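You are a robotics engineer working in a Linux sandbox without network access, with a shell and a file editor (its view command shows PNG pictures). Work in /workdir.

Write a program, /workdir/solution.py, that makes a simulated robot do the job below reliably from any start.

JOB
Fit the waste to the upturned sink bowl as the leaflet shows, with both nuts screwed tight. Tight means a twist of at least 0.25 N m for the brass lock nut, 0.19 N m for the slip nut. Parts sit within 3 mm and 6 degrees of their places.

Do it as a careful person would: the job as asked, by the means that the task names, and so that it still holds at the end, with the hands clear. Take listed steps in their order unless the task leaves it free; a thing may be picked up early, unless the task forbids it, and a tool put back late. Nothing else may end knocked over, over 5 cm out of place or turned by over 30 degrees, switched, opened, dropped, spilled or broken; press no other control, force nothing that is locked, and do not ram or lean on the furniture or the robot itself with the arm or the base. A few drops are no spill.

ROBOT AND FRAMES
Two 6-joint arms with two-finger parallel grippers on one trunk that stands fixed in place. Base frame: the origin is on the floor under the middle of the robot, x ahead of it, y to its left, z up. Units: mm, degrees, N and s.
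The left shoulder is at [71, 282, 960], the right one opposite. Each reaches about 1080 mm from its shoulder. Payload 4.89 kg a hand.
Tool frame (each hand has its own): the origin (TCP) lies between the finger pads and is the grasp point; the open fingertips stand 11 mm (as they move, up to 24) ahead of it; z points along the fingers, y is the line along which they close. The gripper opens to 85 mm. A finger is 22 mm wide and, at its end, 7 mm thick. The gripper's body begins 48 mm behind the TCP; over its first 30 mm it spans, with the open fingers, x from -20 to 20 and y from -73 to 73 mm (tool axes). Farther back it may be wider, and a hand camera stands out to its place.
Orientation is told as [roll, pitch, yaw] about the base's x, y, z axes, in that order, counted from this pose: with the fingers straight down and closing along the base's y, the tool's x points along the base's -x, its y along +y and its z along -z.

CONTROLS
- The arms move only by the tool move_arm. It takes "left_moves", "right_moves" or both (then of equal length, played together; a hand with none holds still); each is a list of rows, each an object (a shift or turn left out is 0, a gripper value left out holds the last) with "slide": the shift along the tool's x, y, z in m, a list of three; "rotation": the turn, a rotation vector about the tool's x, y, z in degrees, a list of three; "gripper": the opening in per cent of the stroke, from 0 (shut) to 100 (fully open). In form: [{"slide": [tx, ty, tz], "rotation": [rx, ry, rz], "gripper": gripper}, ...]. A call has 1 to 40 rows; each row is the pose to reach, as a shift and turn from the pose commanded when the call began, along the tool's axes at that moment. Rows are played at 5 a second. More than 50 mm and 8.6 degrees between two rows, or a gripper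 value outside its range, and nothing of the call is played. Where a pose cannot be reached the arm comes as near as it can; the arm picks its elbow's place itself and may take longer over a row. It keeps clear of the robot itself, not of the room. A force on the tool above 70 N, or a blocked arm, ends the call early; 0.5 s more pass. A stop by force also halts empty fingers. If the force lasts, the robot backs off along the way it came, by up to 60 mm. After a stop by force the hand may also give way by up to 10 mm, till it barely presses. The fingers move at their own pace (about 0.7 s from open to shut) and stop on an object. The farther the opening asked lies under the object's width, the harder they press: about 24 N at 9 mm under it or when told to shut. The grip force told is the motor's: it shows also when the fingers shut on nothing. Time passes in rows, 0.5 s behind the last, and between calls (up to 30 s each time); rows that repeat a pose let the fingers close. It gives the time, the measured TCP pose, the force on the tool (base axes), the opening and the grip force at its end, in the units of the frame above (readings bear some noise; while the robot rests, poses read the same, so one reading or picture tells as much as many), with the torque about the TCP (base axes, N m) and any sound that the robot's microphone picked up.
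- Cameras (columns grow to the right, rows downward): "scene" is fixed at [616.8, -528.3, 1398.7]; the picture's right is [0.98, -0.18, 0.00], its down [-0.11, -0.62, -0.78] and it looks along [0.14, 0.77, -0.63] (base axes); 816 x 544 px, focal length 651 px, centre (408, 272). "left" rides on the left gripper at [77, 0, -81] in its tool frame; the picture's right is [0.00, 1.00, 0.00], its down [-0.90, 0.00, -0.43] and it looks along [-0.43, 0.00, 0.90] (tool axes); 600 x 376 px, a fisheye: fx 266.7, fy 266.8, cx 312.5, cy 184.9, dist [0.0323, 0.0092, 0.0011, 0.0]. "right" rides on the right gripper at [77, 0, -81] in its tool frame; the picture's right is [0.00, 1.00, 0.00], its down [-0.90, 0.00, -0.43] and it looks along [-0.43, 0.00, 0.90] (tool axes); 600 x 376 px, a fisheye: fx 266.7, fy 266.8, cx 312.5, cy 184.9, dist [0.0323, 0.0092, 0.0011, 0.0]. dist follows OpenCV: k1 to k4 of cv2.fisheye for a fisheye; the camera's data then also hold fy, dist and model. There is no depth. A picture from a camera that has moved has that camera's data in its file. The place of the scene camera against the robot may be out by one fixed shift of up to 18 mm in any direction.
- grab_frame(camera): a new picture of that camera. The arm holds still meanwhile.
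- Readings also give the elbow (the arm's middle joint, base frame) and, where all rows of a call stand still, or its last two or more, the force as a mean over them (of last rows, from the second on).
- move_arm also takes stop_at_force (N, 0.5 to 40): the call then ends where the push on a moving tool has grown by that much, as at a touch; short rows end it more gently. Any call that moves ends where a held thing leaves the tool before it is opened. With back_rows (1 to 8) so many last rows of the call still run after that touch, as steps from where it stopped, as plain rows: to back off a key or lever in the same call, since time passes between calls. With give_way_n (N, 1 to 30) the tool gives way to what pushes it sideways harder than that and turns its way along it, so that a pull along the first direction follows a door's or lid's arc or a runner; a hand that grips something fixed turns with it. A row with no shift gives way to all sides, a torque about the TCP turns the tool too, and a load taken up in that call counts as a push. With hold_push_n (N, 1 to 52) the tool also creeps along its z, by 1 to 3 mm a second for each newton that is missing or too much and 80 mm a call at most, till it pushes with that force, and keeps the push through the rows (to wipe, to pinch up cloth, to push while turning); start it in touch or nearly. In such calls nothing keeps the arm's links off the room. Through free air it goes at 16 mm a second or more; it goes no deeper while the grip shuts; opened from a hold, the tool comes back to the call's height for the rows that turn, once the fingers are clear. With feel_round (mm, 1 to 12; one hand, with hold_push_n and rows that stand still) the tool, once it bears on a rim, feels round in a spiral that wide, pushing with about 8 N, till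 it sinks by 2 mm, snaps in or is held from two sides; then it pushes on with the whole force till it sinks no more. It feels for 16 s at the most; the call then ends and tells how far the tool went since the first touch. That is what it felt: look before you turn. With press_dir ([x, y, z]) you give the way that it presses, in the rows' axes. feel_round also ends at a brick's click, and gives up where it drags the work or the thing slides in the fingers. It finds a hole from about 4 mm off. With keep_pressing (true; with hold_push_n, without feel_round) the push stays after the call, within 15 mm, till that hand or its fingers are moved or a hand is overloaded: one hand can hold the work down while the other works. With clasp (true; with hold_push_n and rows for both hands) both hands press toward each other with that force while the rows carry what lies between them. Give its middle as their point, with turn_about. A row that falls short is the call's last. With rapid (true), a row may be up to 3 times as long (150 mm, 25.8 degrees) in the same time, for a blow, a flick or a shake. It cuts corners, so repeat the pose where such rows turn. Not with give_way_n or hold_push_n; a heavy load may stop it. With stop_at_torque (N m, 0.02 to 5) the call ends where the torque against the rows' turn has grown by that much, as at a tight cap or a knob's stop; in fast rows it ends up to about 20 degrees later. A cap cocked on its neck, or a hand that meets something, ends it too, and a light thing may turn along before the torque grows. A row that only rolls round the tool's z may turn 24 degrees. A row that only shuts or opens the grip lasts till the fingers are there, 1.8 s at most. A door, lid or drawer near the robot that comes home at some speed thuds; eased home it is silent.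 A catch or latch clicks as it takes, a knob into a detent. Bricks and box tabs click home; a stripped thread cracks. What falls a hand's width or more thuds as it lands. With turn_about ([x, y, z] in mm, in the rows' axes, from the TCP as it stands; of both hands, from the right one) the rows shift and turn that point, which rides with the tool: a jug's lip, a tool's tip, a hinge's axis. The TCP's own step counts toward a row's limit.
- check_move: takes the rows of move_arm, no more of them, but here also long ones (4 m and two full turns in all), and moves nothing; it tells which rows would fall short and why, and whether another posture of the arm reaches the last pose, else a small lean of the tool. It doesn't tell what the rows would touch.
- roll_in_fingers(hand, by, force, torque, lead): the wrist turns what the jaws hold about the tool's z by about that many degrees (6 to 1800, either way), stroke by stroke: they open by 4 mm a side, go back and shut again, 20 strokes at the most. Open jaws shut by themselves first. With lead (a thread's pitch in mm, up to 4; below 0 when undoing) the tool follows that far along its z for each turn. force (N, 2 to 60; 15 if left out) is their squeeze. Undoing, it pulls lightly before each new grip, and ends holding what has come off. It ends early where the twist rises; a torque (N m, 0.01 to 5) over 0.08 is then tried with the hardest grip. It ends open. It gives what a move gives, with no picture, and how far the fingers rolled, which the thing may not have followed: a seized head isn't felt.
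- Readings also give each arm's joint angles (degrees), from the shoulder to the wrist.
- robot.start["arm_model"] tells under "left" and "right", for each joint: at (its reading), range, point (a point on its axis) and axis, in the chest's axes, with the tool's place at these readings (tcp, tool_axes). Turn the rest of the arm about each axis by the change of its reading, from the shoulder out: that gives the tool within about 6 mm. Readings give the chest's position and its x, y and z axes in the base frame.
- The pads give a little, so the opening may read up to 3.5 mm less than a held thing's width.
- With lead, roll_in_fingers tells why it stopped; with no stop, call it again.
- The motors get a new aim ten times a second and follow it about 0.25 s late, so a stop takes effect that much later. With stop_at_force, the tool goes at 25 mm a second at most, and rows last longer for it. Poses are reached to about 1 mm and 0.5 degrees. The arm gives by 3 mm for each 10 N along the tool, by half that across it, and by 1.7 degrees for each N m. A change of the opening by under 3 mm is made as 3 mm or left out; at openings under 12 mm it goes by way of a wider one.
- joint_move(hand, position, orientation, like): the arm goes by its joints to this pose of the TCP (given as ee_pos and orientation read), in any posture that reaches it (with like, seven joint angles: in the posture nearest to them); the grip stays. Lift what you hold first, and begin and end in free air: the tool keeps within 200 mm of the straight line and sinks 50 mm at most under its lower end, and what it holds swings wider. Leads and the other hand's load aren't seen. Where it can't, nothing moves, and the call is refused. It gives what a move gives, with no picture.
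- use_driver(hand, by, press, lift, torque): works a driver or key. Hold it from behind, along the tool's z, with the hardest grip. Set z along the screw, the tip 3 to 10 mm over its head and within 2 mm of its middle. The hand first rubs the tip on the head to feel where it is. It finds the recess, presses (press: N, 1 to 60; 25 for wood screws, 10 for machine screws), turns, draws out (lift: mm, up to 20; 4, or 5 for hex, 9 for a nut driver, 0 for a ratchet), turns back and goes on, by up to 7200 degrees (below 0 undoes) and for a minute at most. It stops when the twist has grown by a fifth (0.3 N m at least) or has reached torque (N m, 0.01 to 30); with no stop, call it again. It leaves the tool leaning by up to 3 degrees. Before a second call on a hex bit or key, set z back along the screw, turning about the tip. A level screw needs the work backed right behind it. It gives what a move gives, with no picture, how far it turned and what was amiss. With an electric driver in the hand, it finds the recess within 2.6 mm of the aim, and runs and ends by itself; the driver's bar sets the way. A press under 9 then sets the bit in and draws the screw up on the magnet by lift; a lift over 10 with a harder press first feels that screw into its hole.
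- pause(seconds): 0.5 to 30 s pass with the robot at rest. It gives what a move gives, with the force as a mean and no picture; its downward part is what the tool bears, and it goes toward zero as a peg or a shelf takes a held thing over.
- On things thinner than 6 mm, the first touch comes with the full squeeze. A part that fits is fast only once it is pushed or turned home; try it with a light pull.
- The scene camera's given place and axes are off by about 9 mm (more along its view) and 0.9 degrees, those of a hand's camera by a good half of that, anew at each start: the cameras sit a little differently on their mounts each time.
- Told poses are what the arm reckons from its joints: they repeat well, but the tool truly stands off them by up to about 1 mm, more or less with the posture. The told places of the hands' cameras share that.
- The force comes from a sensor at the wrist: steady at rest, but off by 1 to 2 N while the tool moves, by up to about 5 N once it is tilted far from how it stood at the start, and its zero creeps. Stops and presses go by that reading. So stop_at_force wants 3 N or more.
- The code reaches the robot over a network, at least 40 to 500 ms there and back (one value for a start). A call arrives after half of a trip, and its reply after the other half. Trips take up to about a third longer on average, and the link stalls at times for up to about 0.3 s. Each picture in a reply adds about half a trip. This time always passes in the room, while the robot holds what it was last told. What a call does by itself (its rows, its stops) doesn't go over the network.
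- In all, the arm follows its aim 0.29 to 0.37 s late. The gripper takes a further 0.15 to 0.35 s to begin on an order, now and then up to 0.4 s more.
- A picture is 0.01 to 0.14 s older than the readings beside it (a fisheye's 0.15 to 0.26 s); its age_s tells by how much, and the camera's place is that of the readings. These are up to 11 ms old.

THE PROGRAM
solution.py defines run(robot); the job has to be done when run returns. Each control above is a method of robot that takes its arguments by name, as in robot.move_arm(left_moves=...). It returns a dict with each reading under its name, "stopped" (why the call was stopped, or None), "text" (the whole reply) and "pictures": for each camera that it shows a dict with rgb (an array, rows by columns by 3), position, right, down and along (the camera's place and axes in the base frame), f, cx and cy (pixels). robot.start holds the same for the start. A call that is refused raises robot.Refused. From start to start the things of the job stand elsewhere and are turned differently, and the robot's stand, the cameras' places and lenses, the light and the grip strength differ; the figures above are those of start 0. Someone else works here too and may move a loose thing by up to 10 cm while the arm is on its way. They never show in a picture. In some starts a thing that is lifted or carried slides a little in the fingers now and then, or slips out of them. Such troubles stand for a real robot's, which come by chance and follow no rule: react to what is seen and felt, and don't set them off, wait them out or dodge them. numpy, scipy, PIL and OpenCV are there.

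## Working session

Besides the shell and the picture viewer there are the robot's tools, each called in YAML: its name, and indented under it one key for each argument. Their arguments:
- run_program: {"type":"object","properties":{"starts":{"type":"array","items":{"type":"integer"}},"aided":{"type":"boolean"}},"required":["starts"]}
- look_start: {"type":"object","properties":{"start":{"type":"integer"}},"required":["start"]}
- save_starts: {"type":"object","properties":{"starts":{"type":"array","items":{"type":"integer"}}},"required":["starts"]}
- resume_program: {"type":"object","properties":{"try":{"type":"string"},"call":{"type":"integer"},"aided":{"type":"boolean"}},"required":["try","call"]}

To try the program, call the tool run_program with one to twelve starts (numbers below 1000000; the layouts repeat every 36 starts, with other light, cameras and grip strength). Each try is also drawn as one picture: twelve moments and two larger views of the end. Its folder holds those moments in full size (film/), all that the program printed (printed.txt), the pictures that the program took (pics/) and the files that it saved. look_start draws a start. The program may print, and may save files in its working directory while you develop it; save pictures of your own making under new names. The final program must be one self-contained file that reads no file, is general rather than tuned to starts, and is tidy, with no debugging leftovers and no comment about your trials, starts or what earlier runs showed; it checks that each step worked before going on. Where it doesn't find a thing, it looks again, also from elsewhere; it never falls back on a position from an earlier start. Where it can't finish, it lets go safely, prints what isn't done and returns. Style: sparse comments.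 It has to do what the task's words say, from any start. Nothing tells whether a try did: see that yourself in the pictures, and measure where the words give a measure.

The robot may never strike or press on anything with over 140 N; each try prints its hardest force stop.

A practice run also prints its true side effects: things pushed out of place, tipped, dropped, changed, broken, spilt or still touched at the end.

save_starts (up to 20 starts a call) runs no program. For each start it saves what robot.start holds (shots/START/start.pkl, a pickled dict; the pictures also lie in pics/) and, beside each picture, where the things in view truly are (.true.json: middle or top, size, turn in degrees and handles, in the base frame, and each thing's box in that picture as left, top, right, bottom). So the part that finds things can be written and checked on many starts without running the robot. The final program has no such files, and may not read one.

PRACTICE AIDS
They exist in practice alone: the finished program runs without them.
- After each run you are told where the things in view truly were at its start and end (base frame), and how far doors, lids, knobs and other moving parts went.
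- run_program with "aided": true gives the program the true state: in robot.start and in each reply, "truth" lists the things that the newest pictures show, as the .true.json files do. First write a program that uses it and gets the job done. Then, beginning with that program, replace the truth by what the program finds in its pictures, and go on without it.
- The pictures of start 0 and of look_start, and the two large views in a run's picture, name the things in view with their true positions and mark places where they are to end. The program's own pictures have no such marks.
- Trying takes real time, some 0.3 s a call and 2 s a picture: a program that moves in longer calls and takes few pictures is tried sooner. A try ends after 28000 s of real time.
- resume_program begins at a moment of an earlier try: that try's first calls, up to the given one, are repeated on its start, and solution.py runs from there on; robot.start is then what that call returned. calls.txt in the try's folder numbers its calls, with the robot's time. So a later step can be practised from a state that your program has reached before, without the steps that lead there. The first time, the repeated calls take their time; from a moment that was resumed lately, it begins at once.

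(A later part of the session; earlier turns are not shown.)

```bash
cd /workdir && cat src/e_job.py
```

```text
# The job

def workable(pose):
    return abs(pose[3]) < 25 and -40 < pose[4] < 62


class Job(Bench):
    def __init__(self, robot):
        super().__init__(robot)
        self.origin = self.axis = self.measured_by = None
        self.failed_grasps = []

    def grasp(self, hand, thing, lean=0, side=1):
        """The pose that grips a part with the fingers closing along its y, leaning by so much against its axis."""
        part = PARTS[thing.name]
        corner = abs(toward(lean)) @ [8, 11, 0]
        height = part.low + max(8, corner - (4.5 if part.aside else 0))
        # The washer's spigot is short, so it is taken near the pads' lower corner, and they come down on its flange.
        ahead = np.clip(lean / 3, -3.5, 3.5) if thing.name == WASHER else 0
        pad = [ahead, side * part.aside, height if abs(lean) <= 90 else thing.shape.height - height]
        pose = hand.pose_for(thing.frame @ tool_frame([*pad, 0, -lean, 0]) @ frame([0, 0, 8 - tip(part.width)]))
        return raised(pose, max(0, self.level + (-1.5 if part.aside else 1.5) - self.tips_height(pose, part.width)))

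    def tips_height(self, pose, width):
        return apply(tool_frame(pose), np.vstack(gripper(round(width))[:2]))[:, 2].min()

    def holding_over(self, hand, held, axis, height):
        """A pose in which a held part stands upright on a vertical axis, its foot at that height."""
        foot = np.r_[axis, self.level + PARTS[held.name].entry + 20]
        poses = [hand.pose_for(frame(foot) @ spin(heading(foot - hand.base) + turn) @ inv(held.frame)) for turn in (0, 20, -20, 35, -35)]
        return raised(max(poses, key=lambda pose: min(hand.spare(pose), 12)), self.level + height - foot[2])

    def free_place(self, hand, held, near, tilt):
        """Where the hand can set the held part down at that tilt: on one of the spots where parts lay at first."""
        part = PARTS[held.name]
        spots = [spot for name, spot in self.homes.items() if PARTS[name].aside == part.aside]
        for spot in sorted(spots, key=lambda spot: norm(spot - near)):
            for turn in sorted(range(-165, 181, 15), key=abs):
                thing = resting(held.name, spot, heading(spot - hand.base) + turn, tilt)
                pose = hand.pose_for(thing.frame @ inv(held.frame))
                if (workable(pose) and hand.reaches(raised(pose, 45)) and self.room(hand, pose, part.opening, held.name) > 7
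                        and min(other.distance(thing.skin).min() for other in self.things(held.name)) > 18):
                    return thing

    def grasp_options(self, thing):
        part, askew = PARTS[thing.name], thing.tilt > 25
        angles = np.arange(0, 360, thing.shape.period or 10) + (0 if thing.shape.period else heading(thing.frame[2]))
        on_rails = part.aside and {SEAL, FIBRE} <= set(self.homes) and thing.foot[2] > self.level + RAIL_HEIGHT - 4
        for hand, other in (self.hands, self.hands[::-1]):
            if norm((thing.foot - self.parking(other)[:3])[:2]) < 280:
                continue
            for turned in (thing.at(thing.frame @ spin(angle)) for angle in angles):
                if abs(turned.frame[2, 1]) > .4:
                    continue
                for lean, side in product(range(-150, 151, 5) if askew else range(-9, 37, 3), (1, -1) if part.aside else (1,)):
                    pose = self.grasp(hand, turned, lean, side)
                    cost = (max(abs(lean), abs(pose[4])) + abs(pose[3]) + abs(pose[5] - heading(thing.foot - hand.base)) / 15
                            + 2 * (hand is not self.hand) + norm(thing.foot - hand.base) / 200)
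                    cost += sum(max(0, 50 - norm((pose - failed)[:5]) - abs(wrapped(pose[5] - failed[5], 180)))
                                for failed in self.failed_grasps)
                    if on_rails:
                        cost += max(0, abs(wrapped(pose[5] - heading(self.homes[FIBRE] - self.homes[SEAL]), 180)) - 12)
                    if workable(pose):
                        yield cost, hand, pose, turned, lean, side

    def choose_grasp(self, thing):
        """The best way to take a part, and where to set it down if it cannot go on the work from that grip."""
        part, best, least, stops = PARTS[thing.name], None, np.inf, {}
        for cost, hand, pose, turned, lean, side in sorted(self.grasp_options(thing), key=lambda option: option[0]):
            if cost >= least:
                break
            if not hand.reaches(raised(pose, 45)):
                continue
            held, stop = thing.at(inv(tool_frame(pose)) @ turned.frame), None
            if not (-15 <= lean <= 36 and hand.reaches(self.holding_over(hand, held, self.bowl.foot[:2], part.entry + 20))):
                for tilt in [0] + [tilt for tilt in part.tilts if 85 < tilt < 95 < thing.tilt + 20]:
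                    cost += 100
                    key = hand, lean, side, tilt
                    if cost < least and key not in stops:
                        stops[key] = self.free_place(hand, held, thing.foot if thing.tilt > 25 else self.bowl.foot, tilt)
                    stop = stops.get(key)
                    if stop:
                        break
                else:
                    continue
            room = cost < least and min(self.room(hand, raised(pose, up), part.opening, thing.name) for up in (0, 20))
            cost += 1.5 * max(0, 14 - room)
            if room > 1 and cost < least:
                best, least = (hand, turned, lean, side, stop), cost
        if best is None:
            del self.loose[thing.name]
            raise Setback(f'no hand can get at the {thing.name}')
        return best

    def pick(self, thing, lean, side):
        """Comes down on a part in three stages, looking at each. Returns whether it is held."""
        hand, name, part = self.hand, thing.name, PARTS[thing.name]
        clear = thing.skin[:, 2].max() - self.tips_height(self.grasp(hand, thing, lean, side), part.width)
        upright, shots = thing.tilt < 4, []
        doubt = (3, 3, .5, 0, 0) if upright else (3, 3, 2, .5, .5)
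        for up in (clear + 60, clear + 12, 0):
            pose = self.grasp(hand, thing, lean, side)
            if up > clear + 12:
                self.travel(raised(pose, up), 85)
                del self.loose[name]
            elif up:
                hand.grip(part.opening)
                hand.go(raised(pose, up), speed=120)
            elif hand.feel(pose, 4, 12 if name == WASHER else 25) and not part.aside:
                hand.go(raised(hand.aim, tip(part.width) - tip(part.opening)))
            shots.append(hand.shot())
            seen = refine(shots[-1:], thing, doubt, self.things(), (9, 9, 0) if up and upright else (3, 3, 0))
            if seen.quality < SURE - .05 or not up and norm(seen.foot - thing.foot) > 2.5:
                return False
            shots = shots[-1:] if norm(seen.foot - thing.foot) > 1.5 else shots
            thing = refine(shots, seen.at(frame([0, 0, thing.foot[2] - seen.foot[2]]) @ seen.frame), doubt, self.things())
        if hand.aim[2] > pose[2] + 6.5 or not hand.seize(part.width, 6 if name == SEAL else 4):
            self.failed_grasps.append(pose)
            hand.grip(part.opening)
            return False
        hand.held, self.origin = thing.at(inv(shots[-1].tool) @ thing.frame), thing
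        hand.held.frame[1, 3] = -side * part.aside
        hand.go(raised(hand.aim, 30), speed=50)
        return True

    def set_down(self, thing):
        hand = self.hand
        pose = hand.pose_for(thing.frame @ inv(hand.held.frame))
        self.travel(raised(pose, 25))
        hand.feel(raised(pose, -1), 4, 15)
        hand.let_go(PARTS[thing.name].opening)
        self.loose[thing.name] = thing
        hand.go(raised(hand.aim, 40), speed=80)

    def fetch(self, name):
        """Takes a part so that it can go on the work, standing it up first if it has fallen over."""
        for _ in range(7):
            hand, thing, lean, side, stop = self.choose_grasp(self.loose.get(name) or self.find(name))
            self.use(hand)
            if not stop and self.measured_by is not hand:
                self.aim_at_work()
            if self.pick(self.settled(thing), lean, side):
                if not stop:
                    return
                self.set_down(stop)
            else:
                self.withdraw()
        raise Setback(f'the {name} cannot be gripped')

    def check_held(self):
        """Measures how the part sits in the fingers, and makes sure that the work has stayed put."""
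        hand, name = self.hand, self.hand.held.name
        if abs(hand.width - PARTS[name].width) > 5 or hand.read('gripper_force') < 5:
            raise Setback(f'the {name} has shifted in the fingers')
        shot = hand.shot()
        expected = shot.tool @ hand.held.frame
        seen = refine([shot], Thing(name, expected), (1, .3, .1, .1, .1))
        pad = shot.tool @ frame([0, 0, tip(hand.width) - 8])
        swings = lattice([24 if PARTS[name].aside else 0, 24, 0], 8.)
        slid = best_fit([shot], [Thing(name, pad @ nudge([0, 0, 0, *swing]) @ inv(pad) @ expected) for swing in swings],
                        lattice([10, 0, 10], 1.5) @ pad[:3, :3].T, ())
        if slid.quality > seen.quality + .12 or norm(seen.foot - expected[:3, 3]) > 1:
            seen = slid
        if seen.quality < SURE - .1:
            raise Setback(f'the {name} does not sit right in the fingers')
        hand.held = Thing(name, inv(shot.tool) @ seen.frame, seen.quality)
        bowl = refine([shot], self.bowl, (3, 3, 0, 0, 0), self.things(BOWL) + [seen], (6, 6, 0))
        if bowl.quality < SURE - .15 or norm(bowl.foot - self.bowl.foot) > 3:
            raise Setback('the bowl has moved')

    def aim_at_work(self, last=None):
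        """Finds the line on which the next part has to go down, from the part fitted last if that bears it."""
        if self.fitted[-1:] in ([WASHER], [PIPE]):
            self.axis = (last or self.inspect(self.fitted[-1], PARTS[self.fitted[-1]].seat) or self.bowl).top[:2]
        else:
            last or self.locate_bowl()
            self.axis = self.bowl.top[:2]
        self.measured_by = self.hand

    def held_height(self):
        return apply(tool_frame(self.hand.pose), self.hand.held.foot)[2] - self.level

    def place(self, name):
        """Lowers the held part onto the work by feel; where it catches, tries again a little aside."""
        hand, part, offset = self.hand, PARTS[name], 0
        pushed = name in (CUP, WASHER, PIPE)

        def at(height):
            return self.holding_over(hand, hand.held, self.axis + offset, height)

        self.travel(at(part.entry + 20))
        for attempt in range(8):
            self.check_held()
            offset = toward(137.5 * attempt)[:2] * 1.1 * attempt ** .5
            hand.go(at(part.entry + 4), speed=60)
            end = at(part.rest - 1)
            if part.aside:
                # The gripped side goes lower, since it is the last to fall free.
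                ring = tool_frame(end) @ hand.held.frame
                end = hand.pose_for(ring @ nudge([0, 0, 1, 7 * np.sign(hand.held.foot[1]), 0, 0]) @ inv(hand.held.frame))
            if not hand.feel(at(max(part.rest, part.entry - 20)), 3.5, 25 if part.aside else 8):
                hand.feel(end, 3.5)
            if name in (WASHER, PIPE) and abs(self.held_height() - part.entry - 1) < 2.5:
                hand.feel_round(10)
            if pushed and self.held_height() < part.entry - 1.5:
                hand.feel(at(part.seat - 5), 12, 8)
            if self.held_height() < part.rest + (4 if pushed else 1.5 if name == LOCK else 12):
                return hand.let_go(part.width + 6 if part.aside else part.opening)
            hand.go(raised(hand.aim, part.entry + 12 - self.held_height()), speed=40)
        raise Setback(f'the {name} does not go on')

    def press(self, turn, radius, height, force):
        """Presses down with the shut fingertips beside the waste, so many degrees round from the arm's side of it."""
        hand = self.hand
        outward = heading(self.bowl.foot - hand.base)
        point = self.bowl.foot - radius * toward(outward + turn) + [0, 0, height]
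        for lean in range(0, 30, 2):
            axes = nudge([0, 0, 0, *(-lean * toward(outward + 90))]) @ tool_frame([0, 0, 0, 0, 0, outward + turn])
            pose = hand.pose_for(frame(point) @ axes @ frame([0, 0, -tip(0)]))
            if hand.reaches(raised(pose, 110 - height), 9):
                break
        self.travel(raised(pose, 110 - height), 0)
        hand.feel(pose, force)

    def press_ring(self, ring, force):
        """Eases a ring off the waste's shoulder if it hangs there; else walks it down, a little at a time on three sides."""
        hand = self.hand
        outward = heading(self.bowl.foot - hand.base)
        high = np.clip(wrapped(heading(ring.frame[:3, 2]) - outward), -135, 135)
        start, end = ring.top[2] - self.level, PARTS[ring.name].seat + ring.shape.height

        def rise():
            hand.go(raised(hand.aim, self.level + 110 + tip(0) - hand.aim[2]))

        if ring.tilt > 6 and ring.foot[2] - self.level + .75 * ring.tilt > 86:
            self.press(high, 51, 85, force)
            hand.play(hand.path([hand.aim - np.r_[4 * toward(outward + high)[:2], 2, 0, 0, 0]], 5))
            return rise()
        turns = sorted([-115, 0, 115], key=lambda turn: abs(wrapped(turn - high)))
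        for height in [*np.linspace(start, end, int(abs(start - end) / 8) + 2)[1:-1], end - .3 * force - 2]:
            for turn in turns:
                self.press(turn, 56, height, force)
                rise()

    def screw(self, nut):
        """Runs a nut down stroke by stroke and tightens it. Returns its height, going by the turns."""
        hand, name, part = self.hand, nut.name, PARTS[nut.name]
        centre, outward = self.bowl.foot, heading(self.bowl.foot - hand.base)
        height, facing = nut.foot[2] - self.level, heading(nut.frame[:3, 0])

        def gripping(yaw, lean):
            pose = self.grasp(hand, resting(name, centre + [0, 0, max(height, part.seat) + .5], yaw), lean)
            return raised(pose, max(0, self.bowl.top[2] - 44.5 + .3 * lean - pose[2]))

        lean, sweep = next(((lean, sweep) for lean, sweep in [(0, 120), (3, 120), (6, 120), (9, 120)] + [(a, 60) for a in range(9, 30, 3)]
                            if all(hand.reaches(gripping(outward + s * (sweep / 2 + 30), lean), 6) for s in (1, -1))), (30, 60))
        for stroke in range(int(8 * 360 / sweep)):
            yaw = outward + sweep / 2
            start = gripping(yaw + wrapped(facing - yaw, nut.shape.period), lean)
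            if stroke:
                back = np.linspace(hand.aim[5] - start[5], 0, int(abs(hand.aim[5] - start[5]) / 8) + 2)
                hand.go(*[swung(start, centre, angle) for angle in back[1:]])
            else:
                self.travel(raised(start, 70 if name == SLIP else 35), part.opening)
                if hand.feel(start, 5):
                    raise Setback(f'the fingers cannot get round the {name}')
            idle = hand.twist
            if not hand.seize(part.width, 12):
                hand.grip(part.opening)
                raise Setback(f'the {name} is not between the fingers')
            arc = [raised(swung(start, centre, -angle), -.8 - PITCH * angle / 360) for angle in np.linspace(0, sweep, int(sweep / 7.5) + 1)]
            free = hand.play(arc + arc[-1:], stop_at_torque=.15)
            turned = start[5] - hand.aim[5]
            height -= PITCH * turned / 360
            tight = (not free or hand.twist - idle > .1) and self.tighten(TIGHT[name], idle)
            facing = hand.aim[5]
            hand.grip(part.opening)
            if tight:
                return max(height, part.seat)
        raise Setback(f'the {name} does not get tight')

    def tighten(self, needed, idle):
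        """Turns on in small steps, bearing down so that the bowl does not turn along, till the twist is ample."""
        hand = self.hand
        start, twists = hand.aim, [0] * 4
        for angle in range(3, 43, 3):
            pose = swung(start, self.bowl.foot, -angle)
            hand.play([raised(pose, -3.5)] * 3)
            twists.append((hand.twist - idle) / needed)
            level = np.mean(twists[-2:])
            if level > 1.7 or 1.35 < level < np.mean(twists[-5:-3]) + .1:
                break
        hand.play([pose] * 2)
        return level > 1.3

    def withdraw(self):
        """Puts back what the hand still holds, and lifts the hand clear."""
        hand = self.hand
        if hand.held:
            self.set_down(self.origin)
        if self.bowl:
            near = [thing.top[2] for thing in self.things() if norm((thing.foot - hand.aim[:3])[:2]) < 90]
            hand.go(raised(hand.aim, max(0, max(near + [self.level + 65]) + 45 - hand.aim[2])), speed=100)

    def review(self, name, height):
        self.withdraw()
        if name in (SEAL, FIBRE, LOCK, SLIP) and norm((self.bowl.foot - self.hand.base)[:2]) > 830:
            self.use(self.nearest(self.bowl.foot))
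        return self.inspect(name, height)

    def is_home(self, thing, slack):
        offset = thing.foot - self.bowl.foot
        return abs(offset[2] - PARTS[thing.name].seat) < slack and norm(offset[:2]) < 2.7 and thing.tilt < 1.7 * slack

    def fit(self, name):
        """Gets a part home, going by where it is seen after each step."""
        part, thing, presses, setbacks = PARTS[name], None, 0, []
        for _ in range(12):
            done, height = name not in TIGHT, None
            try:
                if thing and name in TIGHT and thing.foot[2] - self.level < part.rest + 3 and thing.tilt < 8:
                    height, done = self.screw(thing), True
                elif thing and part.aside and thing.tilt < 25:
                    self.press_ring(thing, min(18 + 4 * presses, 30) if name == SEAL else 10)
                    presses += 1
                else:
                    if thing:
                        self.loose[name] = thing
                    self.fetch(name)
                    self.place(name)
                    height = None if part.aside else part.seat + THREAD_RUN * (name in TIGHT)
            except Setback as setback:
                setbacks.append(str(setback))
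                if setbacks.count(str(setback)) == 5:
                    raise
                print(f'Trying again: {setback}.')
            thing = persist(self.review, name, height)
            if thing and done and self.is_home(thing, 1.6 if name == SEAL and presses < 3 else 3.5 if name in TIGHT else 2.6):
                self.fitted.append(name)
                self.loose.pop(name, None)
                self.bowl.shape = assembly(self.fitted)
                return self.aim_at_work(thing)
            self.measured_by = None
        raise Setback(f'the {name} does not go home')

    def stand_clear(self):
        self.withdraw()
        for hand in self.hands:
            self.use(hand)


def run(robot):
    job = Job(robot)
    try:
        persist(job.survey)
        for name in PARTS:
            job.fit(name)
    except Setback as setback:
        print(f'Stopped because {setback}. Not fitted: {", ".join(name for name in PARTS if name not in job.fitted)}.')
    try:
        persist(job.stand_clear)
    except Setback as setback:
        print(f'The hands may not be clear, because {setback}.')
```

```bash
cd /workdir && cat src/b_vision.py
```

```text
# Pictures

class Camera:
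    """What is learnt about one camera: how it truly sits on its mount, and how it shows the bench's wood."""

    def __init__(self):
        self.error = np.zeros(6)
        self.wood = None


def told_frame(picture):
    axes = np.array([picture['right'], picture['down'], picture['along']]).T
    return frame(picture['position'], Rotation.from_matrix(axes).as_matrix())


def sample(image, pixels, how=cv2.INTER_LINEAR):
    grid = np.asarray(pixels, np.float32)
    values = cv2.remap(image, grid.reshape(-1, grid.shape[-2], 2), None, how)
    return values.reshape(grid.shape[:-1] + image.shape[2:])


def grain(image, floor):
    """Edge direction as a double-angle vector, whose length nears 1 on a clear edge."""
    gx, gy = (cv2.Sobel(image, cv2.CV_32F, *d, scale=1 / 8) for d in ((1, 0), (0, 1)))
    xx, yy, xy = (gx * gx).sum(2), (gy * gy).sum(2), (gx * gy).sum(2)
    return np.dstack([xx - yy, 2 * xy]) / (xx + yy + floor ** 2)[..., None]


class Shot:
    def __init__(self, picture, camera, tool=None, width=None):
        self.lens, self.camera, self.tool, self.width = picture, camera, tool, width
        self.told = told_frame(picture)
        self.image = cv2.GaussianBlur(np.asarray(picture['rgb'], np.float32), (0, 0), .6)
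        self.logs = np.log(self.image + 12)
        self.grain = grain(self.logs, .05)
        red, green, blue = np.log(cv2.GaussianBlur(self.image, (0, 0), .7) + 4).transpose(2, 0, 1)
        self.tones = np.dstack([(red + green + blue) / 3, red - green, blue - green])
        self.clear = self.unblocked()

    @property
    def frame(self):
        return self.told @ nudge(self.camera.error)

    @property
    def eye(self):
        return self.frame[:3, 3]

    def project(self, points, error=None):
        T, lens = self.frame if error is None else self.told @ nudge(error), self.lens
        local = (points - T[:3, 3]) @ T[:3, :3]
        if 'dist' in lens:
            radius = np.hypot(local[..., 0], local[..., 1]) + 1e-9
            angle = np.arctan2(radius, local[..., 2])
            scale = angle * np.polyval([*lens['dist'][::-1], 1], angle ** 2) / radius
        else:
            scale = 1 / np.maximum(local[..., 2], 1)
        return local[..., :2] * scale[..., None] * [lens['f'], lens.get('fy', lens['f'])] + [lens['cx'], lens['cy']]

    def unblocked(self):
        mask = np.ones(self.image.shape[:2], np.uint8)
        if self.tool is not None:
            rows, columns = np.indices(mask.shape)
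            mask[np.hypot(columns - self.lens['cx'], rows - self.lens['cy']) > 1.12 * self.lens['f']] = 0
            for piece in gripper(round(self.width))[:-1]:
                pixels = np.round(self.project(apply(self.tool, piece))).astype(np.int32)
                cv2.fillConvexPoly(mask, cv2.convexHull(pixels), 0)
        return cv2.erode(mask, np.ones((7, 7)), borderValue=0).astype(np.float32)

    def trace(self, edges, place, error=None):
        """Pixels and picture normals of the edge points of something at place."""
        points = apply(place, edges[:, :3])
        pixels = self.project(points, error)
        along = unit(self.project(points + .1 * edges[:, 3:] @ place[:3, :3].T, error) - pixels)
        return pixels, along[:, ::-1] * [1, -1]

    def sees(self, points, things):
        seen = sample(self.clear, self.project(points)) > .99
        rays = unit(self.eye - points)
        steps = np.r_[1.5:30:1, 30:min(220, norm(self.eye - points, axis=1).min()):1.5]
        for thing in things:
            aside = norm(np.cross(thing.middle - points, rays), axis=1)
            near = seen & (aside < np.hypot(thing.shape.radius, thing.shape.height / 2))
            seen[near] = thing.distance(points[near, None] + steps[:, None] * rays[near, None]).min(1) > 0
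        return seen

    def snap(self, pixels, normals, span, rising=False):
        """Moves each pixel along its normal onto the best edge within span."""
        t = np.arange(-span - 1, span + 1.01, .25)
        line = pixels[:, None] + t[:, None] * normals[:, None]
        along = (normals[:, ::-1] * [-1, 1])[:, None]
        profile = sum(sample(self.image, line + s * along, cv2.INTER_CUBIC) for s in (-1.5, 0, 1.5)) / 3
        step, t = profile[:, 4:] - profile[:, :-4], t[2:-2]
        slope = np.maximum(0, step.sum(2) / 1.7) if rising else norm(step, axis=2)
        mid = slope[:, 1:-1]
        peaks = mid * (mid >= slope[:, 2:]) * (mid > slope[:, :-2]) * np.exp(-(t[1:-1] / span) ** 2)
        best, each = peaks.argmax(1) + 1, np.arange(len(pixels))
        before, at, after = (slope[each, best + k] for k in (-1, 0, 1))
        shift = t[best] + np.clip((before - after) / np.minimum(before - 2 * at + after, -1e-6), -1, 1) / 8
        return pixels + shift[:, None] * normals, peaks.max(1) > 4

    def hue_match(self, hue, pixels):
        low, high = np.array(hue, np.float32).T
        tones = sample(self.tones, pixels) - self.camera.wood
        miss = (tones - np.clip(tones, low, high)) / np.float32([.25, .08, .12])
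        return np.exp(-(miss ** 2).sum(-1))


def adjust(terms, spread, spans):
    """Robust least squares that lays model edges onto picture edges; terms(x) lists what each picture should show."""
    spread = np.array(spread, float)
    axes, x = np.diag(spread)[spread > 0], np.zeros(np.count_nonzero(spread))
    for span in spans:
        targets = []
        for shot, edges, place, error, rising in terms(x @ axes):
            pixels, normals = shot.trace(edges, place, error)
            found, good = shot.snap(pixels, normals, span, rising)
            targets.append((found, normals * good[:, None]))

        def misses(x):
            return np.concatenate([((shot.project(apply(place, edges[:, :3]), error) - found) * normals).sum(1)
                                   for (shot, edges, place, error, _), (found, normals) in zip(terms(x @ axes), targets)])

        miss, step = misses(x), 0 * x
        slopes = np.array([(misses(x + d) - miss) / 1e-3 for d in np.eye(len(x)) * 1e-3])
        for _ in range(8):
            weighted = slopes * 2 / (1 + ((miss + step @ slopes) / (.25 * span + .1)) ** 2) ** 2
            step = -np.linalg.solve(weighted @ slopes.T + np.eye(len(x)), weighted @ miss + x)
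        x = x + step
    return x @ axes


def doubled(normals):
    x, y = normals.T
    return np.c_[x * x - y * y, 2 * x * y]


def batches(shifts):
    return np.array_split(shifts[:, None], len(shifts) // 500 + 1)


def agreement(shot, edges, place, shifts):
    """How well the picture's edges run along the model's, for each shift of the model."""
    points, expected = apply(place, edges[:, :3]), doubled(shot.trace(edges, place)[1])
    return np.concatenate([(sample(shot.grain, shot.project(points + some)) * expected).sum(2).mean(1) for some in batches(shifts)])


def visible_edges(shot, thing, others=()):
    edges = thing.shape.edges
    return edges[shot.sees(apply(thing.frame, edges[:, :3]), [thing, *others])]


def hue_share(shot, thing, others, shifts=np.zeros((1, 3)), radius=None):
    """How much of a circle on the thing, by default its band, has its hue; for each shift of the thing."""
    inner, outer, z = thing.shape.band
    points = apply(thing.frame, circle(radius or (inner + outer) / 2, z)[::2, :3])
    points = points[shot.sees(points, others)]
    if len(points) < 6:
        return np.full(len(shifts), .5)
    return shot.hue_match(thing.shape.hue, shot.project(points + shifts[:, None])).mean(1)


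def likeness(shot, thing, others=()):
    """From 0 to 1: how clearly the picture shows the thing at its place. None if too little of it is in view."""
    edges, shape = visible_edges(shot, thing, others), thing.shape
    if len(edges) < 40:
        return None
    pixels, normals = shot.trace(edges, thing.frame)
    found, good = shot.snap(pixels, normals, 2.5)
    parallel = (sample(shot.grain, pixels) * doubled(normals)).sum(1)
    score = np.mean(good * np.clip(2 - norm(found - pixels, axis=1), 0, 1) * np.clip(2.5 * parallel - .3, 0, 1))
    if shape.hue and shot.camera.wood is not None:
        score *= min(1, 2 * hue_share(shot, thing, others)[0])
        if thing.name in (SEAL, FIBRE):
            score *= min(1, 2 - 2 * hue_share(shot, thing, others, radius=34)[0])
    return score


def lattice(spans, step):
    lines = [np.arange(-int(span / step), int(span / step) + 1) * step for span in spans]
    return np.stack(np.meshgrid(*lines), -1).reshape(-1, len(spans))


def refine(shots, thing, spread, others=(), search=(0, 0, 0)):
    """Fits a thing to pictures. spread is the doubt in its place and tilt, search the span tried first (own axes)."""
    def views(place):
        pairs = [(shot, visible_edges(shot, thing.at(place), others)) for shot in shots]
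        return [pair for pair in pairs if len(pair[1]) >= 40]

    shape, place = thing.shape, thing.frame
    if any(search):
        shifts = lattice(search, max(1, max(search) / 10)) @ place[:3, :3].T
        spun = [place @ spin(angle - shape.period / 2) for angle in np.arange(0, shape.period or 1, 5.)]
        scores = np.array([sum((agreement(*view, T, shifts) for view in views(T)), -1e-3 * norm(shifts, axis=1))
                           for T in spun])
        angle, shift = np.unravel_index(scores.argmax(), scores.shape)
        place = frame(shifts[shift]) @ spun[angle]
    seen, top = views(place), frame([0, 0, shape.height])
    if not seen:
        return thing.at(place)
    x = adjust(lambda x: [(*view, place @ top @ nudge(x) @ inv(top), None, False) for view in seen],
               [*spread, 5 if shape.flats else 0], (3, 3, 2, 2))
    found = thing.at(place @ top @ nudge(x) @ inv(top))
    scores = [likeness(shot, found, others) or 0 for shot, _ in seen]
    found.quality = np.average(scores, weights=[len(edges) for _, edges in seen])
    return found


def best_fit(shots, guesses, shifts, others, keep=8):
    """Tries each guess at a thing's pose with all shifts, and fits the most promising ones closely."""
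    rough = []
    for guess in guesses:
        scores = np.zeros(len(shifts))
        for shot in shots:
            edges = visible_edges(shot, guess, others)[::3]
            if len(edges) > 12:
                hue = hue_share(shot, guess, others, shifts) if guess.shape.hue else 1
                scores += (agreement(shot, edges, guess.frame, shifts) + .3) * hue
        for bowl in (other for other in others if other.name == BOWL):
            scores *= bowl.distance(guess.skin[::5] + shifts[:, None]).min(1) > -9
        rough.append(guess.at(frame(shifts[scores.argmax()]) @ guess.frame, scores.max()))
    for count, search in ((keep, 3), (3, 2), (2, 1), (1, 0)):
        rough = [refine(shots, guess, (2, 2, 3, 4, 4), others, [search] * 3) for guess in sorted(rough, key=quality)[-count:]]
    return rough[0]


def novelties(pairs, shape, bowl, things):
    """The two spots on the bench or the bowl where pairs of pictures differ most by something of the shape's hue."""
    points = lattice([620, 620, 0], 7)
    points = bowl.foot + points + np.outer(norm(points, axis=1) < 95, [0, 0, 64]) + [0, 0, 12]
    signs, views = 0, .5
    for before, now in pairs:
        old, new = (cv2.GaussianBlur(shot.logs, (0, 0), 1) for shot in (before, now))
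        new -= np.median((new - old)[now.clear > 0], 0)
        change = np.maximum(new - cv2.dilate(old, None), cv2.erode(old, None) - new).max(2)
        pixels, seen = now.project(points), now.sees(points, things)
        hue = now.hue_match(shape.hue, pixels) if shape.hue else 1 - now.hue_match(WOOD, pixels)
        signs, views = signs + seen * hue * np.clip(sample(change, pixels) / .1 - .6, 0, 1), views + seen
    side = int(np.sqrt(len(points)))
    score = cv2.GaussianBlur((signs / views).reshape(side, side), (0, 0), shape.radius / 9).ravel()
    for _ in range(2):
        spot = points[score.argmax()]
        if score.max() > .02:
            yield spot
        score[norm((points - spot)[:, :2], axis=1) < 1.5 * shape.radius + 15] = 0


def find_leaflet(shots, bowl):
    """The frame of the leaflet's foot: the line that has wood before it and paper behind it."""
    places = [bowl.frame @ spin(angle) @ frame([far, 0, 0]) for angle in range(0, 360, 2) for far in range(125, 260, 5)]

    def share(hue, behind):
        points = np.array([apply(place, lattice([0, 180, 0], 20) + [behind, 0, 0]) for place in places])
        return sum((shot.hue_match(hue, shot.project(points)) * sample(shot.clear, shot.project(points))).mean(1) for shot in shots)

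    return places[(share(WHITE, 7) * share(WOOD, -7)).argmax()]


class Plan:
    """A picture laid flat on a level plane, to search for things that stand upright on that plane."""

    def __init__(self, shot, centre, span, cell=1.5):
        self.shot, self.centre, self.cell, self.half = shot, np.array(centre, float), cell, int(span / cell)
        self.points = lattice([self.half, self.half, 0], 1).reshape(2 * self.half + 1, -1, 3) * cell + centre
        self.pixels = shot.project(self.points)
        self.clear = sample(shot.clear, self.pixels)
        self.grain = grain(sample(shot.logs, self.pixels), .025 * cell) * self.clear[..., None]

    def ring_mean(self, field, inner, outer, z, weight=np.ones_like):
        eye = (self.shot.eye - self.centre) / self.cell
        scale = eye[2] / max(eye[2] - z / self.cell, .3 * eye[2])
        inner, outer = inner * scale / self.cell, outer * scale / self.cell
        y, x = np.indices([2 * int(outer) + 5] * 2) - (int(outer) + 2)
        r = np.hypot(x, y)
        kernel = np.clip(1.3 - abs(r - np.clip(r, inner, outer)), 0, 1)
        mean = cv2.filter2D(field, -1, kernel / kernel.sum() * weight(2 * np.arctan2(y, x)), borderType=cv2.BORDER_CONSTANT)
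        warp = np.c_[scale * np.eye(2), (1 - scale) * (eye[:2] + self.half)]
        return cv2.warpAffine(mean, warp, mean.shape, flags=cv2.INTER_LINEAR | cv2.WARP_INVERSE_MAP)

    def guesses(self, thing, count):
        shape, (straight, slanted) = thing.shape, cv2.split(self.grain)
        score = np.mean([self.ring_mean(straight, r, r, z, np.cos) + self.ring_mean(slanted, r, r, z, np.sin)
                         for r, z, *_ in [*shape.rims, *shape.flats[:1]]], 0)
        if shape.hue and self.shot.camera.wood is not None:
            score = (score + .2) * self.ring_mean(self.shot.hue_match(shape.hue, self.pixels) * self.clear, *shape.band)
        score = score * (unit(self.shot.eye - self.points)[..., 2] > .4)
        for _ in range(count):
            _, best, _, (column, row) = cv2.minMaxLoc(score)
            if best > .08:
                yield thing.at(frame(self.points[row, column]), best)
            cv2.circle(score, (column, row), int(12 / self.cell), 0, -1)


def calibrate(camera, shots, bowl=None):
    """Finds how a hand's camera sits on its mount from the finger pads' outlines, and then from the bowl as well."""
    doubt = np.array([4, 4, 8, .5, .5, .5])
    pads = [(s, pad_edges(s.width), s.tool) for s in shots]
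    if bowl is None:
        def contrast(shifts, shot, edges, tool):
            pixels = shot.project(apply(tool, edges[:, :3]) - shifts @ shot.told[:3, :3].T, np.zeros(6))
            normals, light = shot.trace(edges, tool)[1], shot.logs.mean(2)
            return np.clip(sample(light, pixels + 2 * normals) - sample(light, pixels - 2 * normals), -.4, .4).sum(1)

        shifts = lattice([14, 14, 14], 1) * [1, 1, 2]
        scores = np.concatenate([sum(contrast(some, *pad) for pad in pads) for some in batches(shifts)])
        camera.error = np.r_[shifts[scores.argmax()], 0, 0, 0]
    first = camera.error
    views = [(s, visible_edges(s, bowl)) for s in shots] if bowl else []
    x = adjust(lambda x: [(*pad, first + x[:6], True) for pad in pads]
               + [(s, edges, frame(bowl.foot + x[6:]), first + x[:6], False) for s, edges in views if len(edges)],
               [*doubt, 5, 5, 5], (5, 4, 3, 2, 2))
    camera.error = first + x[:6]
    for shot in shots:
        shot.clear = shot.unblocked()
    return bowl and Thing(BOWL, frame(bowl.foot + x[6:]))


def wood_tone(shots, bowl):
    """The tone of the bench round the bowl."""
    points = apply(bowl.frame, np.vstack([circle(r, 0)[:, :3] for r in (122, 134, 146)]))
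    tones = np.vstack([sample(s.tones, s.project(points))[s.sees(points, [bowl])] for s in shots])
    return np.median(tones, 0) if len(tones) else None


def quality(thing):
    return thing.quality
```

```bash
cd /workdir && cat src/d_bench.py; cat dev/x3.py; cat dev/t22.py; cat dev/hook.py; cat dev/build.sh
```

```text
# Knowing the bench

SURE = .5


class Bench:
    """What stands where, and how the hands get about and look at it."""

    def __init__(self, robot):
        self.robot = robot
        self.hands = [Hand(robot, 'right'), Hand(robot, 'left')]
        self.scene = Camera()
        self.hand, self.bowl, self.leaflet = self.hands[0], None, None
        self.loose, self.homes, self.overview, self.fitted = {}, {}, {}, []

    @property
    def level(self):
        return self.bowl.foot[2]

    def settled(self, thing):
        """An upright part put level with the bench or the rails, if it is seen at about their height."""
        sink = min((thing.foot[2] - self.level - floor for floor in (0, RAIL_HEIGHT)), key=abs)
        return thing.at(frame([0, 0, -sink]) @ thing.frame) if thing.tilt < 4 and abs(sink) < 5 else thing

    def credible(self, thing, least):
        return thing.quality > least and self.bowl.distance(thing.skin).min() > -9

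    def things(self, but=None):
        return [thing for thing in [self.bowl, *self.loose.values()] if thing and thing.name != but]

    def room(self, hand, pose, width, but=None):
        """The least gap between the hand, with its wrist and what it holds, and the bench with the things on it."""
        if self.bowl is None:
            return 40
        T, pieces = tool_frame(pose), gripper(round(width)) + ([hand.held.skin] if hand.held else [])
        joints = np.vstack([hand.wrist(T)[0], T[:3, 3] - 160 * T[:3, 2]])
        points = np.vstack([joints, apply(T, np.vstack(pieces))])
        gaps = [points[:, 2] - self.level] + [thing.distance(points) for thing in self.things(but)]
        gaps[0][len(joints):][:2 * len(pieces[0])] += 20
        if self.leaflet is not None:
            gaps.append(leaflet_distance(self.leaflet, points))
        gaps = np.min(gaps, 0)
        return min(2 * (gaps[:len(joints)].min() - 60), gaps.min(), 40)

    def parking(self, hand):
        return np.r_[hand.base + [330, 0, 140], 0, 0, 0]

    def use(self, hand):
        for other in self.hands:
            if other is not hand and norm(other.aim - self.parking(other)) > 5:
                self.hand = other
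                self.travel(self.parking(other))
        self.hand = hand

    def nearest(self, point):
        return min(self.hands, key=lambda hand: norm(point - hand.base))

    def travel(self, goal, width=None):
        """Up, across and down; a part is carried no higher than it takes to pass over things."""
        hand = self.hand
        widest = max(hand.width, width or 0)
        wanted = min(18, self.room(hand, goal, widest) - 1)
        way = [hand.aim] + hand.path([goal], 80)
        levels = (min if hand.held else max)(hand.aim[2], goal[2]) + np.arange(0, 330, 10)

        def lifted(pose, z):
            return hand.stretched(raised(pose, z - pose[2]))

        needs = [next((z for z in levels if self.room(hand, lifted(pose, z), widest) >= wanted), levels[-1]) for pose in way]
        needs = np.max([[hand.aim[2]] + needs[:-1], needs, needs[1:] + [goal[2]]], 0)
        if hand.held:
            arch = np.minimum(np.maximum.accumulate(needs), np.maximum.accumulate(needs[::-1])[::-1])
            hand.go(*map(lifted, way, arch), goal, speed=100)
        else:
            hand.go(lifted(hand.aim, needs.max()), lifted(goal, needs.max()), goal, width=width)

    def view(self, target, distance, width=85, **how):
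        self.travel(self.hand.viewpoint(target, distance, **how), width)
        return self.hand.shot()

    def two_views(self, target, distance, ahead=20, lean=0):
        turns = sorted((-35, 35), key=lambda turn: abs(heading(target - self.hand.base) + turn - self.hand.aim[5]))
        return [self.view(target, distance, turn=turn, ahead=ahead, lean=lean) for turn in turns]

    def spot_bowl(self, shots, centre, span):
        best = Thing(BOWL, frame(), shape=assembly(self.fitted))
        for shot in shots:
            known = shot.camera.wood
            for guess in Plan(shot, centre, span, 3).guesses(best, 4):
                shot.camera.wood = wood_tone([shot], guess) if known is None else known
                best = max(best, refine([shot], guess, (10, 10, 10, 0, 0), search=(15, 15, 15)), key=quality)
            shot.camera.wood = known
        return best

    def find_bowl(self):
        pictures, ahead = self.robot.start['pictures'], np.array([750., 0, 740])
        shots = [Shot(pictures['scene'], self.scene)] + [hand.shot(pictures[hand.side]) for hand in self.hands]
        for hand, across in [(hand, across) for across in (100, 350) for hand in self.hands] + [(None, 0)]:
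            bowl = self.spot_bowl(shots, ahead, 750)
            if bowl.quality > SURE:
                return bowl
            if hand:
                self.use(hand)
                self.travel(np.array([560, hand.sign * across, 1090, 0, -20, 0]))
                shots = [hand.shot(), Shot(self.robot.grab_frame(camera='scene')['pictures']['scene'], self.scene)]
        raise Setback('the bowl is not to be seen')

    def discover(self, shots, names, centre, span):
        """Looks for upright things in each picture, and keeps those that all pictures agree on."""
        candidates, found = defaultdict(list), []
        for rise, shot in product((0, RAIL_HEIGHT) if {SEAL, FIBRE} & set(names) else (0,), shots):
            plan = Plan(shot, [*centre[:2], self.level + rise], span)
            for name in names:
                if not rise or name in (SEAL, FIBRE):
                    candidates[name, rise] += plan.guesses(Thing(name, frame()), 4)
        for guesses in candidates.values():
            votes = {guess: sum(other.quality for other in guesses if norm(other.foot - guess.foot) < 7) for guess in guesses}
            for _ in range(3):
                if guesses:
                    guess = max(guesses, key=lambda guess: votes[guess] + guess.quality)
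                    guesses = [other for other in guesses if norm(other.foot - guess.foot) > 15]
                    steep = [shot for shot in shots if unit(shot.eye - guess.foot)[2] > .55]
                    thing = refine(steep, guess, (3, 3, 1, 0, 0), self.things(guess.name), (4, 4, 0))
                    found.append((thing.quality + .05 * min(votes[guess], 2), thing))
        kept = []
        for _, thing in sorted(found, key=lambda pair: -pair[0]):
            if thing.quality > SURE - .1 and not any(
                    thing.name == other.name or norm((thing.foot - other.foot)[:2]) < max(thing.shape.radius, other.shape.radius)
                    for other in kept + self.things()):
                kept.append(thing)
        return kept

    def survey(self):
        self.bowl, pictures = self.find_bowl(), []
        for hand in self.hands:
            self.use(hand)
            self.overview[hand] = [
                (self.view(self.bowl.foot, distance, width, turn=turn * hand.sign, ahead=ahead), hand.aim, width)
                for distance, width, turn, ahead in ((370, 34, 25, 15), (410, 59, -25, 17), (440, 85, 0, 21))]
            shots = [shot for shot, *_ in self.overview[hand]]
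            calibrate(hand.camera, shots)
            bowl = self.spot_bowl(shots[:2], self.bowl.foot, 260)
            if bowl.quality < SURE:
                raise Setback('the bowl is not where it seemed to be')
            self.bowl = calibrate(hand.camera, shots, bowl)
            hand.camera.wood = wood_tone(shots, self.bowl)
            pictures += shots
        self.leaflet = find_leaflet(pictures, self.bowl)
        self.loose = {thing.name: thing for thing in self.discover(pictures, [*PARTS, GASKET, GUARD], self.bowl.foot, 560)}
        self.homes = {name: thing.foot for name, thing in self.loose.items() if name in PARTS}

    def locate_bowl(self):
        """Measures the work from close by, with the hand in use."""
        for _ in range(3):
            shots = self.two_views(self.bowl.top, 160, lean=18)
            bowl = refine(shots, self.bowl, (3, 3, 2, 0, 0), self.things(BOWL), (10, 10, 0))
            if bowl.quality > SURE - .1:
                self.bowl = bowl
                return shots
            bowl = self.spot_bowl(self.two_views(self.bowl.foot, 420), self.bowl.foot, 320)
            if bowl.quality > SURE - .1:
                self.bowl = bowl.at(frame([*bowl.foot[:2], self.bowl.foot[2]]))
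        raise Setback('the bowl cannot be measured')

    def inspect(self, name, height=None):
        """Measures a part on the waste, at about that height if one is known. Returns None if it is not seen there."""
        shots, part = self.locate_bowl(), PARTS[name]
        under = [Thing(BOWL, self.bowl.frame, shape=assembly([other for other in self.fitted if other != name]))]
        if name == SLIP:
            # The pipe mirrors the nut, so that only the nut's outer edges show.
            shape = Shape(SHAPES[SLIP].section, [], SHAPES[SLIP].band, WHITE, SHAPES[SLIP].flats)
            heights = [height] if height else part.seat + THREAD_RUN * np.array([0, .5, 1])
            thing = max((refine(shots, Thing(SLIP, self.bowl.frame @ frame([0, 0, z]), shape=shape), [.5] * 5, under, (1, 1, 1))
                         for z in heights), key=quality)
            return thing if thing.quality > SURE - (.25 if height else .03) else None
        fits = []
        if height:
            fits = [refine(shots, resting(name, self.bowl.foot + [0, 0, height]), (1.5, 1.5, 3, 3, 3), under, (1.5, 1.5, 5))]
            if fits[0].quality > SURE + .1:
                return fits[0]
        spots = [self.bowl.foot + [0, 0, z] for z in np.arange(part.seat + 2, part.entry + 5, 8)]
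        guesses = [resting(name, spot) for spot in spots]
        for turn in range(0, 360, 20):
            if part.aside:
                guesses += [resting(name, spots[tilt < 10] - tilt ** 2 / 150 * toward(turn), turn, tilt) for tilt in part.tilts[1:]]
            else:
                guesses += [resting(name, spot, turn, 18) for spot in spots]
        thing = max(fits + [best_fit(shots, guesses, lattice([4, 4, 6], 2), under)], key=quality)
        return thing if self.credible(thing, SURE + (-.1 if part.aside or height else .1)) else None

    def identify(self, name, spot):
        """Looks at a spot from close by for the part, in any attitude."""
        self.use(self.hand if norm(spot - self.hand.base) < 900 else self.nearest(spot))
        shots, step = self.two_views(spot, 250, 24), 5 if name == PIPE else 15
        guesses = [resting(name, np.r_[spot[:2], self.level], turn, tilt)
                   for tilt in PARTS[name].tilts for turn in range(0, 360, step if tilt % 180 else 360)]
        floors = [0, 8, RAIL_HEIGHT] + [64, 70] * int(norm((spot - self.bowl.foot)[:2]) < 110)
        shifts = np.vstack([lattice([10, 10, 0], 1) * (3.5 if PARTS[name].aside else 2.5) + [0, 0, z] for z in floors])
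        return best_fit(shots, guesses, shifts, self.things())

    def likely_spots(self, name):
        """What looks like the part or has changed since the survey; then what looks like it from further places."""
        pairs, centre = [], self.bowl.foot
        for hand in sorted(self.hands, key=lambda hand: hand is not self.hand):
            self.use(hand)
            for before, pose, width in self.overview[hand]:
                self.travel(pose, width)
                pairs.append((before, hand.shot()))
            yield from (thing.middle for thing in self.discover([now for _, now in pairs], [name], centre, 560))
            yield from novelties(pairs, SHAPES[name], self.bowl, self.things())
        for place in [self.homes.get(name, centre)] + [centre + 210 * toward(heading(centre) + angle) for angle in (-100, 180, 100)]:
            self.use(self.nearest(place))
            yield from (thing.middle for thing in self.discover(self.two_views(place, 330, 17), [name], place, 300))

    def approachable(self, spot):
        """Whether a hand over the spot is clear of the robot, the leaflet and the wall behind it."""
        return (spot[0] > 330 and apply(inv(self.leaflet), spot)[0] < 130
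                and leaflet_distance(self.leaflet, spot + [0, 0, 150]) > 70)

    def find(self, name):
        for spot in self.likely_spots(name):
            if self.approachable(spot):
                thing = self.identify(name, spot)
                if self.credible(thing, SURE + .05):
                    self.loose[name] = thing
                    return thing
        raise Setback(f'the {name} is not to be found')
# washer, pipe and slip nut with a deliberate aiming error
import random
_aim=Job.aim_at_work
def aim(self,last=None):
    _aim(self,last); self.axis=self.axis+X.off*toward(X.rng.uniform(0,360))[:2]
Job.aim_at_work=aim
class X: off=2.
def run(robot):
    X.rng=random.Random(str(robot.start['pictures']['scene']['position']))
    job=Job(robot); job.survey()
    for name in (WASHER,PIPE): job.fit(name)
    job.fetch(SLIP); job.place(SLIP); job.review(SLIP,140)
import re,glob,sys,numpy as np
np.set_printoptions(precision=1,suppress=True)
P=lambda l:np.array([float(x) for g in re.findall(r'\[([-\d.]+, [-\d.]+, [-\d.]+)\]',re.sub(r'\{.*\}','',l))[:3] for x in g.split(',')])
for name in ('flanged washer','tail pipe','lock nut','slip nut','pressure cup'):
  n=0; bad=[]
  for pre in sys.argv[1:]:
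    for f in sorted(glob.glob(f'/workdir/runs/{pre}*/dev.txt')):
      for seg in re.findall(r"> place \['%s'\](.*?)< (?:locate_bowl|place)"%name,open(f).read(),re.S):
        L=[l for l in seg.split('\n') if '    . ' in l]
        if 'held' not in seg or 'left the tool' in seg: continue
        n+=1; i=[k for k,l in enumerate(L) if 'feel_round' in l]
        if i or seg.count('    held')>1:
            first=[k for k,l in enumerate(L) if 'stopped' in l][0]
            a,b=P(L[first]),P(L[-4] if not i else L[i[0]]); c,s=np.cos(np.radians(a[5])),np.sin(np.radians(a[5])); R=np.array([[c,s],[-s,c]])
            bad.append(f"  {f.split('/')[3]} {L[0].split('. ')[1][0]} tries {seg.count('    held')} pitch {a[4]:.0f} moved {R@(b-a)[:2]} dz {(b-a)[2]:.1f} F {R@a[6:8]}")
  print(name,n,len(bad)); print('\n'.join(bad))

import pickle, time, traceback
np.set_printoptions(precision=2,suppress=True,linewidth=220)
TN={BOWL:'upturned sink bowl',LOCK:'brass lock nut',GASKET:'chamber gasket'}
class Dev:
    T={}; shots=[]; f=None; clock=0; calls=0
def log(*a):
    if Dev.f is None: Dev.f=open('dev.txt','w')
    print(f'[{Dev.calls} {Dev.clock:.0f}s p{len(Dev.shots)}]',*a,file=Dev.f,flush=True)
def err(t):
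    if t is None: return 'None'
    u=Dev.T.get(TN.get(t.name,t.name))
    return f'{t.name} q{t.quality:.2f} foot {t.foot} tilt {t.tilt:.1f}'+(f' | err {((t.middle if t.name!=BOWL else t.foot+[0,0,71])-u["centre"]).round(1)} true z {u["foot_top_z"][0]:.0f} tilt {u["tilt"]} yaw {u["yaw"]:.0f}' if u else '')
class Proxy:
    def __init__(s,r): s.r=r; s.start=r.start; s.Refused=r.Refused; Dev.T.update({t['name']:t for t in r.start.get('truth',[])})
    def __getattr__(s,n):
        def f(**kw):
            r=getattr(s.r,n)(**kw); Dev.calls+=1; Dev.clock=r.get('clock',Dev.clock)
            if n=='grab_frame': Dev.T.update({t['name']:t for t in r.get('truth',[])})
            if n=='move_arm':
                h='left' if 'left_moves' in kw else 'right'
                log('    .',h[0],len(kw[h+'_moves']),{k:v for k,v in kw.items() if 'moves' not in k} or '',r[h+'_ee_pos'],r[h+'_orientation'],'F',r.get(h+'_mean force',r[h+'_wrist_force']),'T',r[h+'_ft_torque'],'w',r[h+'_width'],'g',r[h+'_gripper_force'],(r['stopped'] or '')[:90],r.get('heard',''),'REACH' if 'out of reach' in r['text'] else '')
            return r
        return f
_shot=Hand.shot
def shot(self,picture=None):
    s=_shot(self,picture); Dev.shots.append(dict(side=self.side,pic=dict(s.lens,rgb=cv2.imencode('.png',s.lens['rgb'])[1]),tool=s.tool,width=s.width,truth=dict(Dev.T),call=Dev.calls)); return s
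Hand.shot=shot
def wrap(name):
    f=getattr(Job,name)
    def g(self,*a,**k):
        if name not in 'locate_bowl inspect choose_grasp check_held spot_bowl'.split(): log('>',name,[x if isinstance(x,str) else x.name for x in a if isinstance(x,(str,Thing))])
        t0=time.process_time()
        try: r=f(self,*a,**k)
        except Setback as e: log('<',name,'SETBACK',e); raise
        if isinstance(r,Thing): log('<',name,err(r),f'{time.process_time()-t0:.0f}s')
        elif name=='choose_grasp': log('<',name,r[0].side,'pose',self.grasp(*r[:4]).round(0),'lean',r[2],'stop',r[4] and (r[4].foot.round(0),round(r[4].tilt)),f'{time.process_time()-t0:.1f}s')
        elif name=='locate_bowl': log('<',name,err(self.bowl))
        elif r is not None and name!='discover': log('<',name,r)
        if name=='survey':
            log('    leaflet',apply(inv(self.leaflet),self.bowl.foot),heading(self.leaflet[:3,0]))
            for t in self.loose.values(): log('   ',err(t))
        if name=='check_held': log('    held',err(Thing(self.hand.held.name,Dev.shots[-1]['tool']@self.hand.held.frame,self.hand.held.quality)),'in tool',self.hand.held.foot)
        return r
    setattr(Job,name,g)
for n in 'find_bowl spot_bowl discover survey find choose_grasp pick check_held place lower_ring insert press_ring screw inspect locate_bowl set_down fit recover search_fallen tighten identify'.split():
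    if hasattr(Job,n): wrap(n)
_init=Job.__init__
def init(self,robot): _init(self,robot); Dev.job=self
Job.__init__=init
_run=run
def run(robot):
    t=time.time()
    try: _run(Proxy(robot))
    except Exception as e: log(traceback.format_exc()); print('CRASH',repr(e)[:100])
    finally:
        log('real',round(time.time()-t),'cpu',round(time.process_time()),'MB',__import__('resource').getrusage(0).ru_maxrss//1024)
        j=Dev.job
        pickle.dump(dict(log=Dev.shots,truth=Dev.T,cams={h.side:(h.camera.error,h.camera.wood) for h in j.hands},bowl=j.bowl and j.bowl.frame),open('log.pkl','wb'))
import sys
_refine=refine
def refine(shots,thing,spread,others=(),search=(0,0,0)):
    r=_refine(shots,thing,spread,others,search)
    if sys._getframe(1).f_code.co_name=='pick' and any(search) or sys._getframe(1).f_code.co_name=='check_held': log('    note',err(r))
    return r
#!/bin/sh
cd /workdir && cat src/*.py "$@" > solution.py && python -m py_compile solution.py && wc -l solution.py
```

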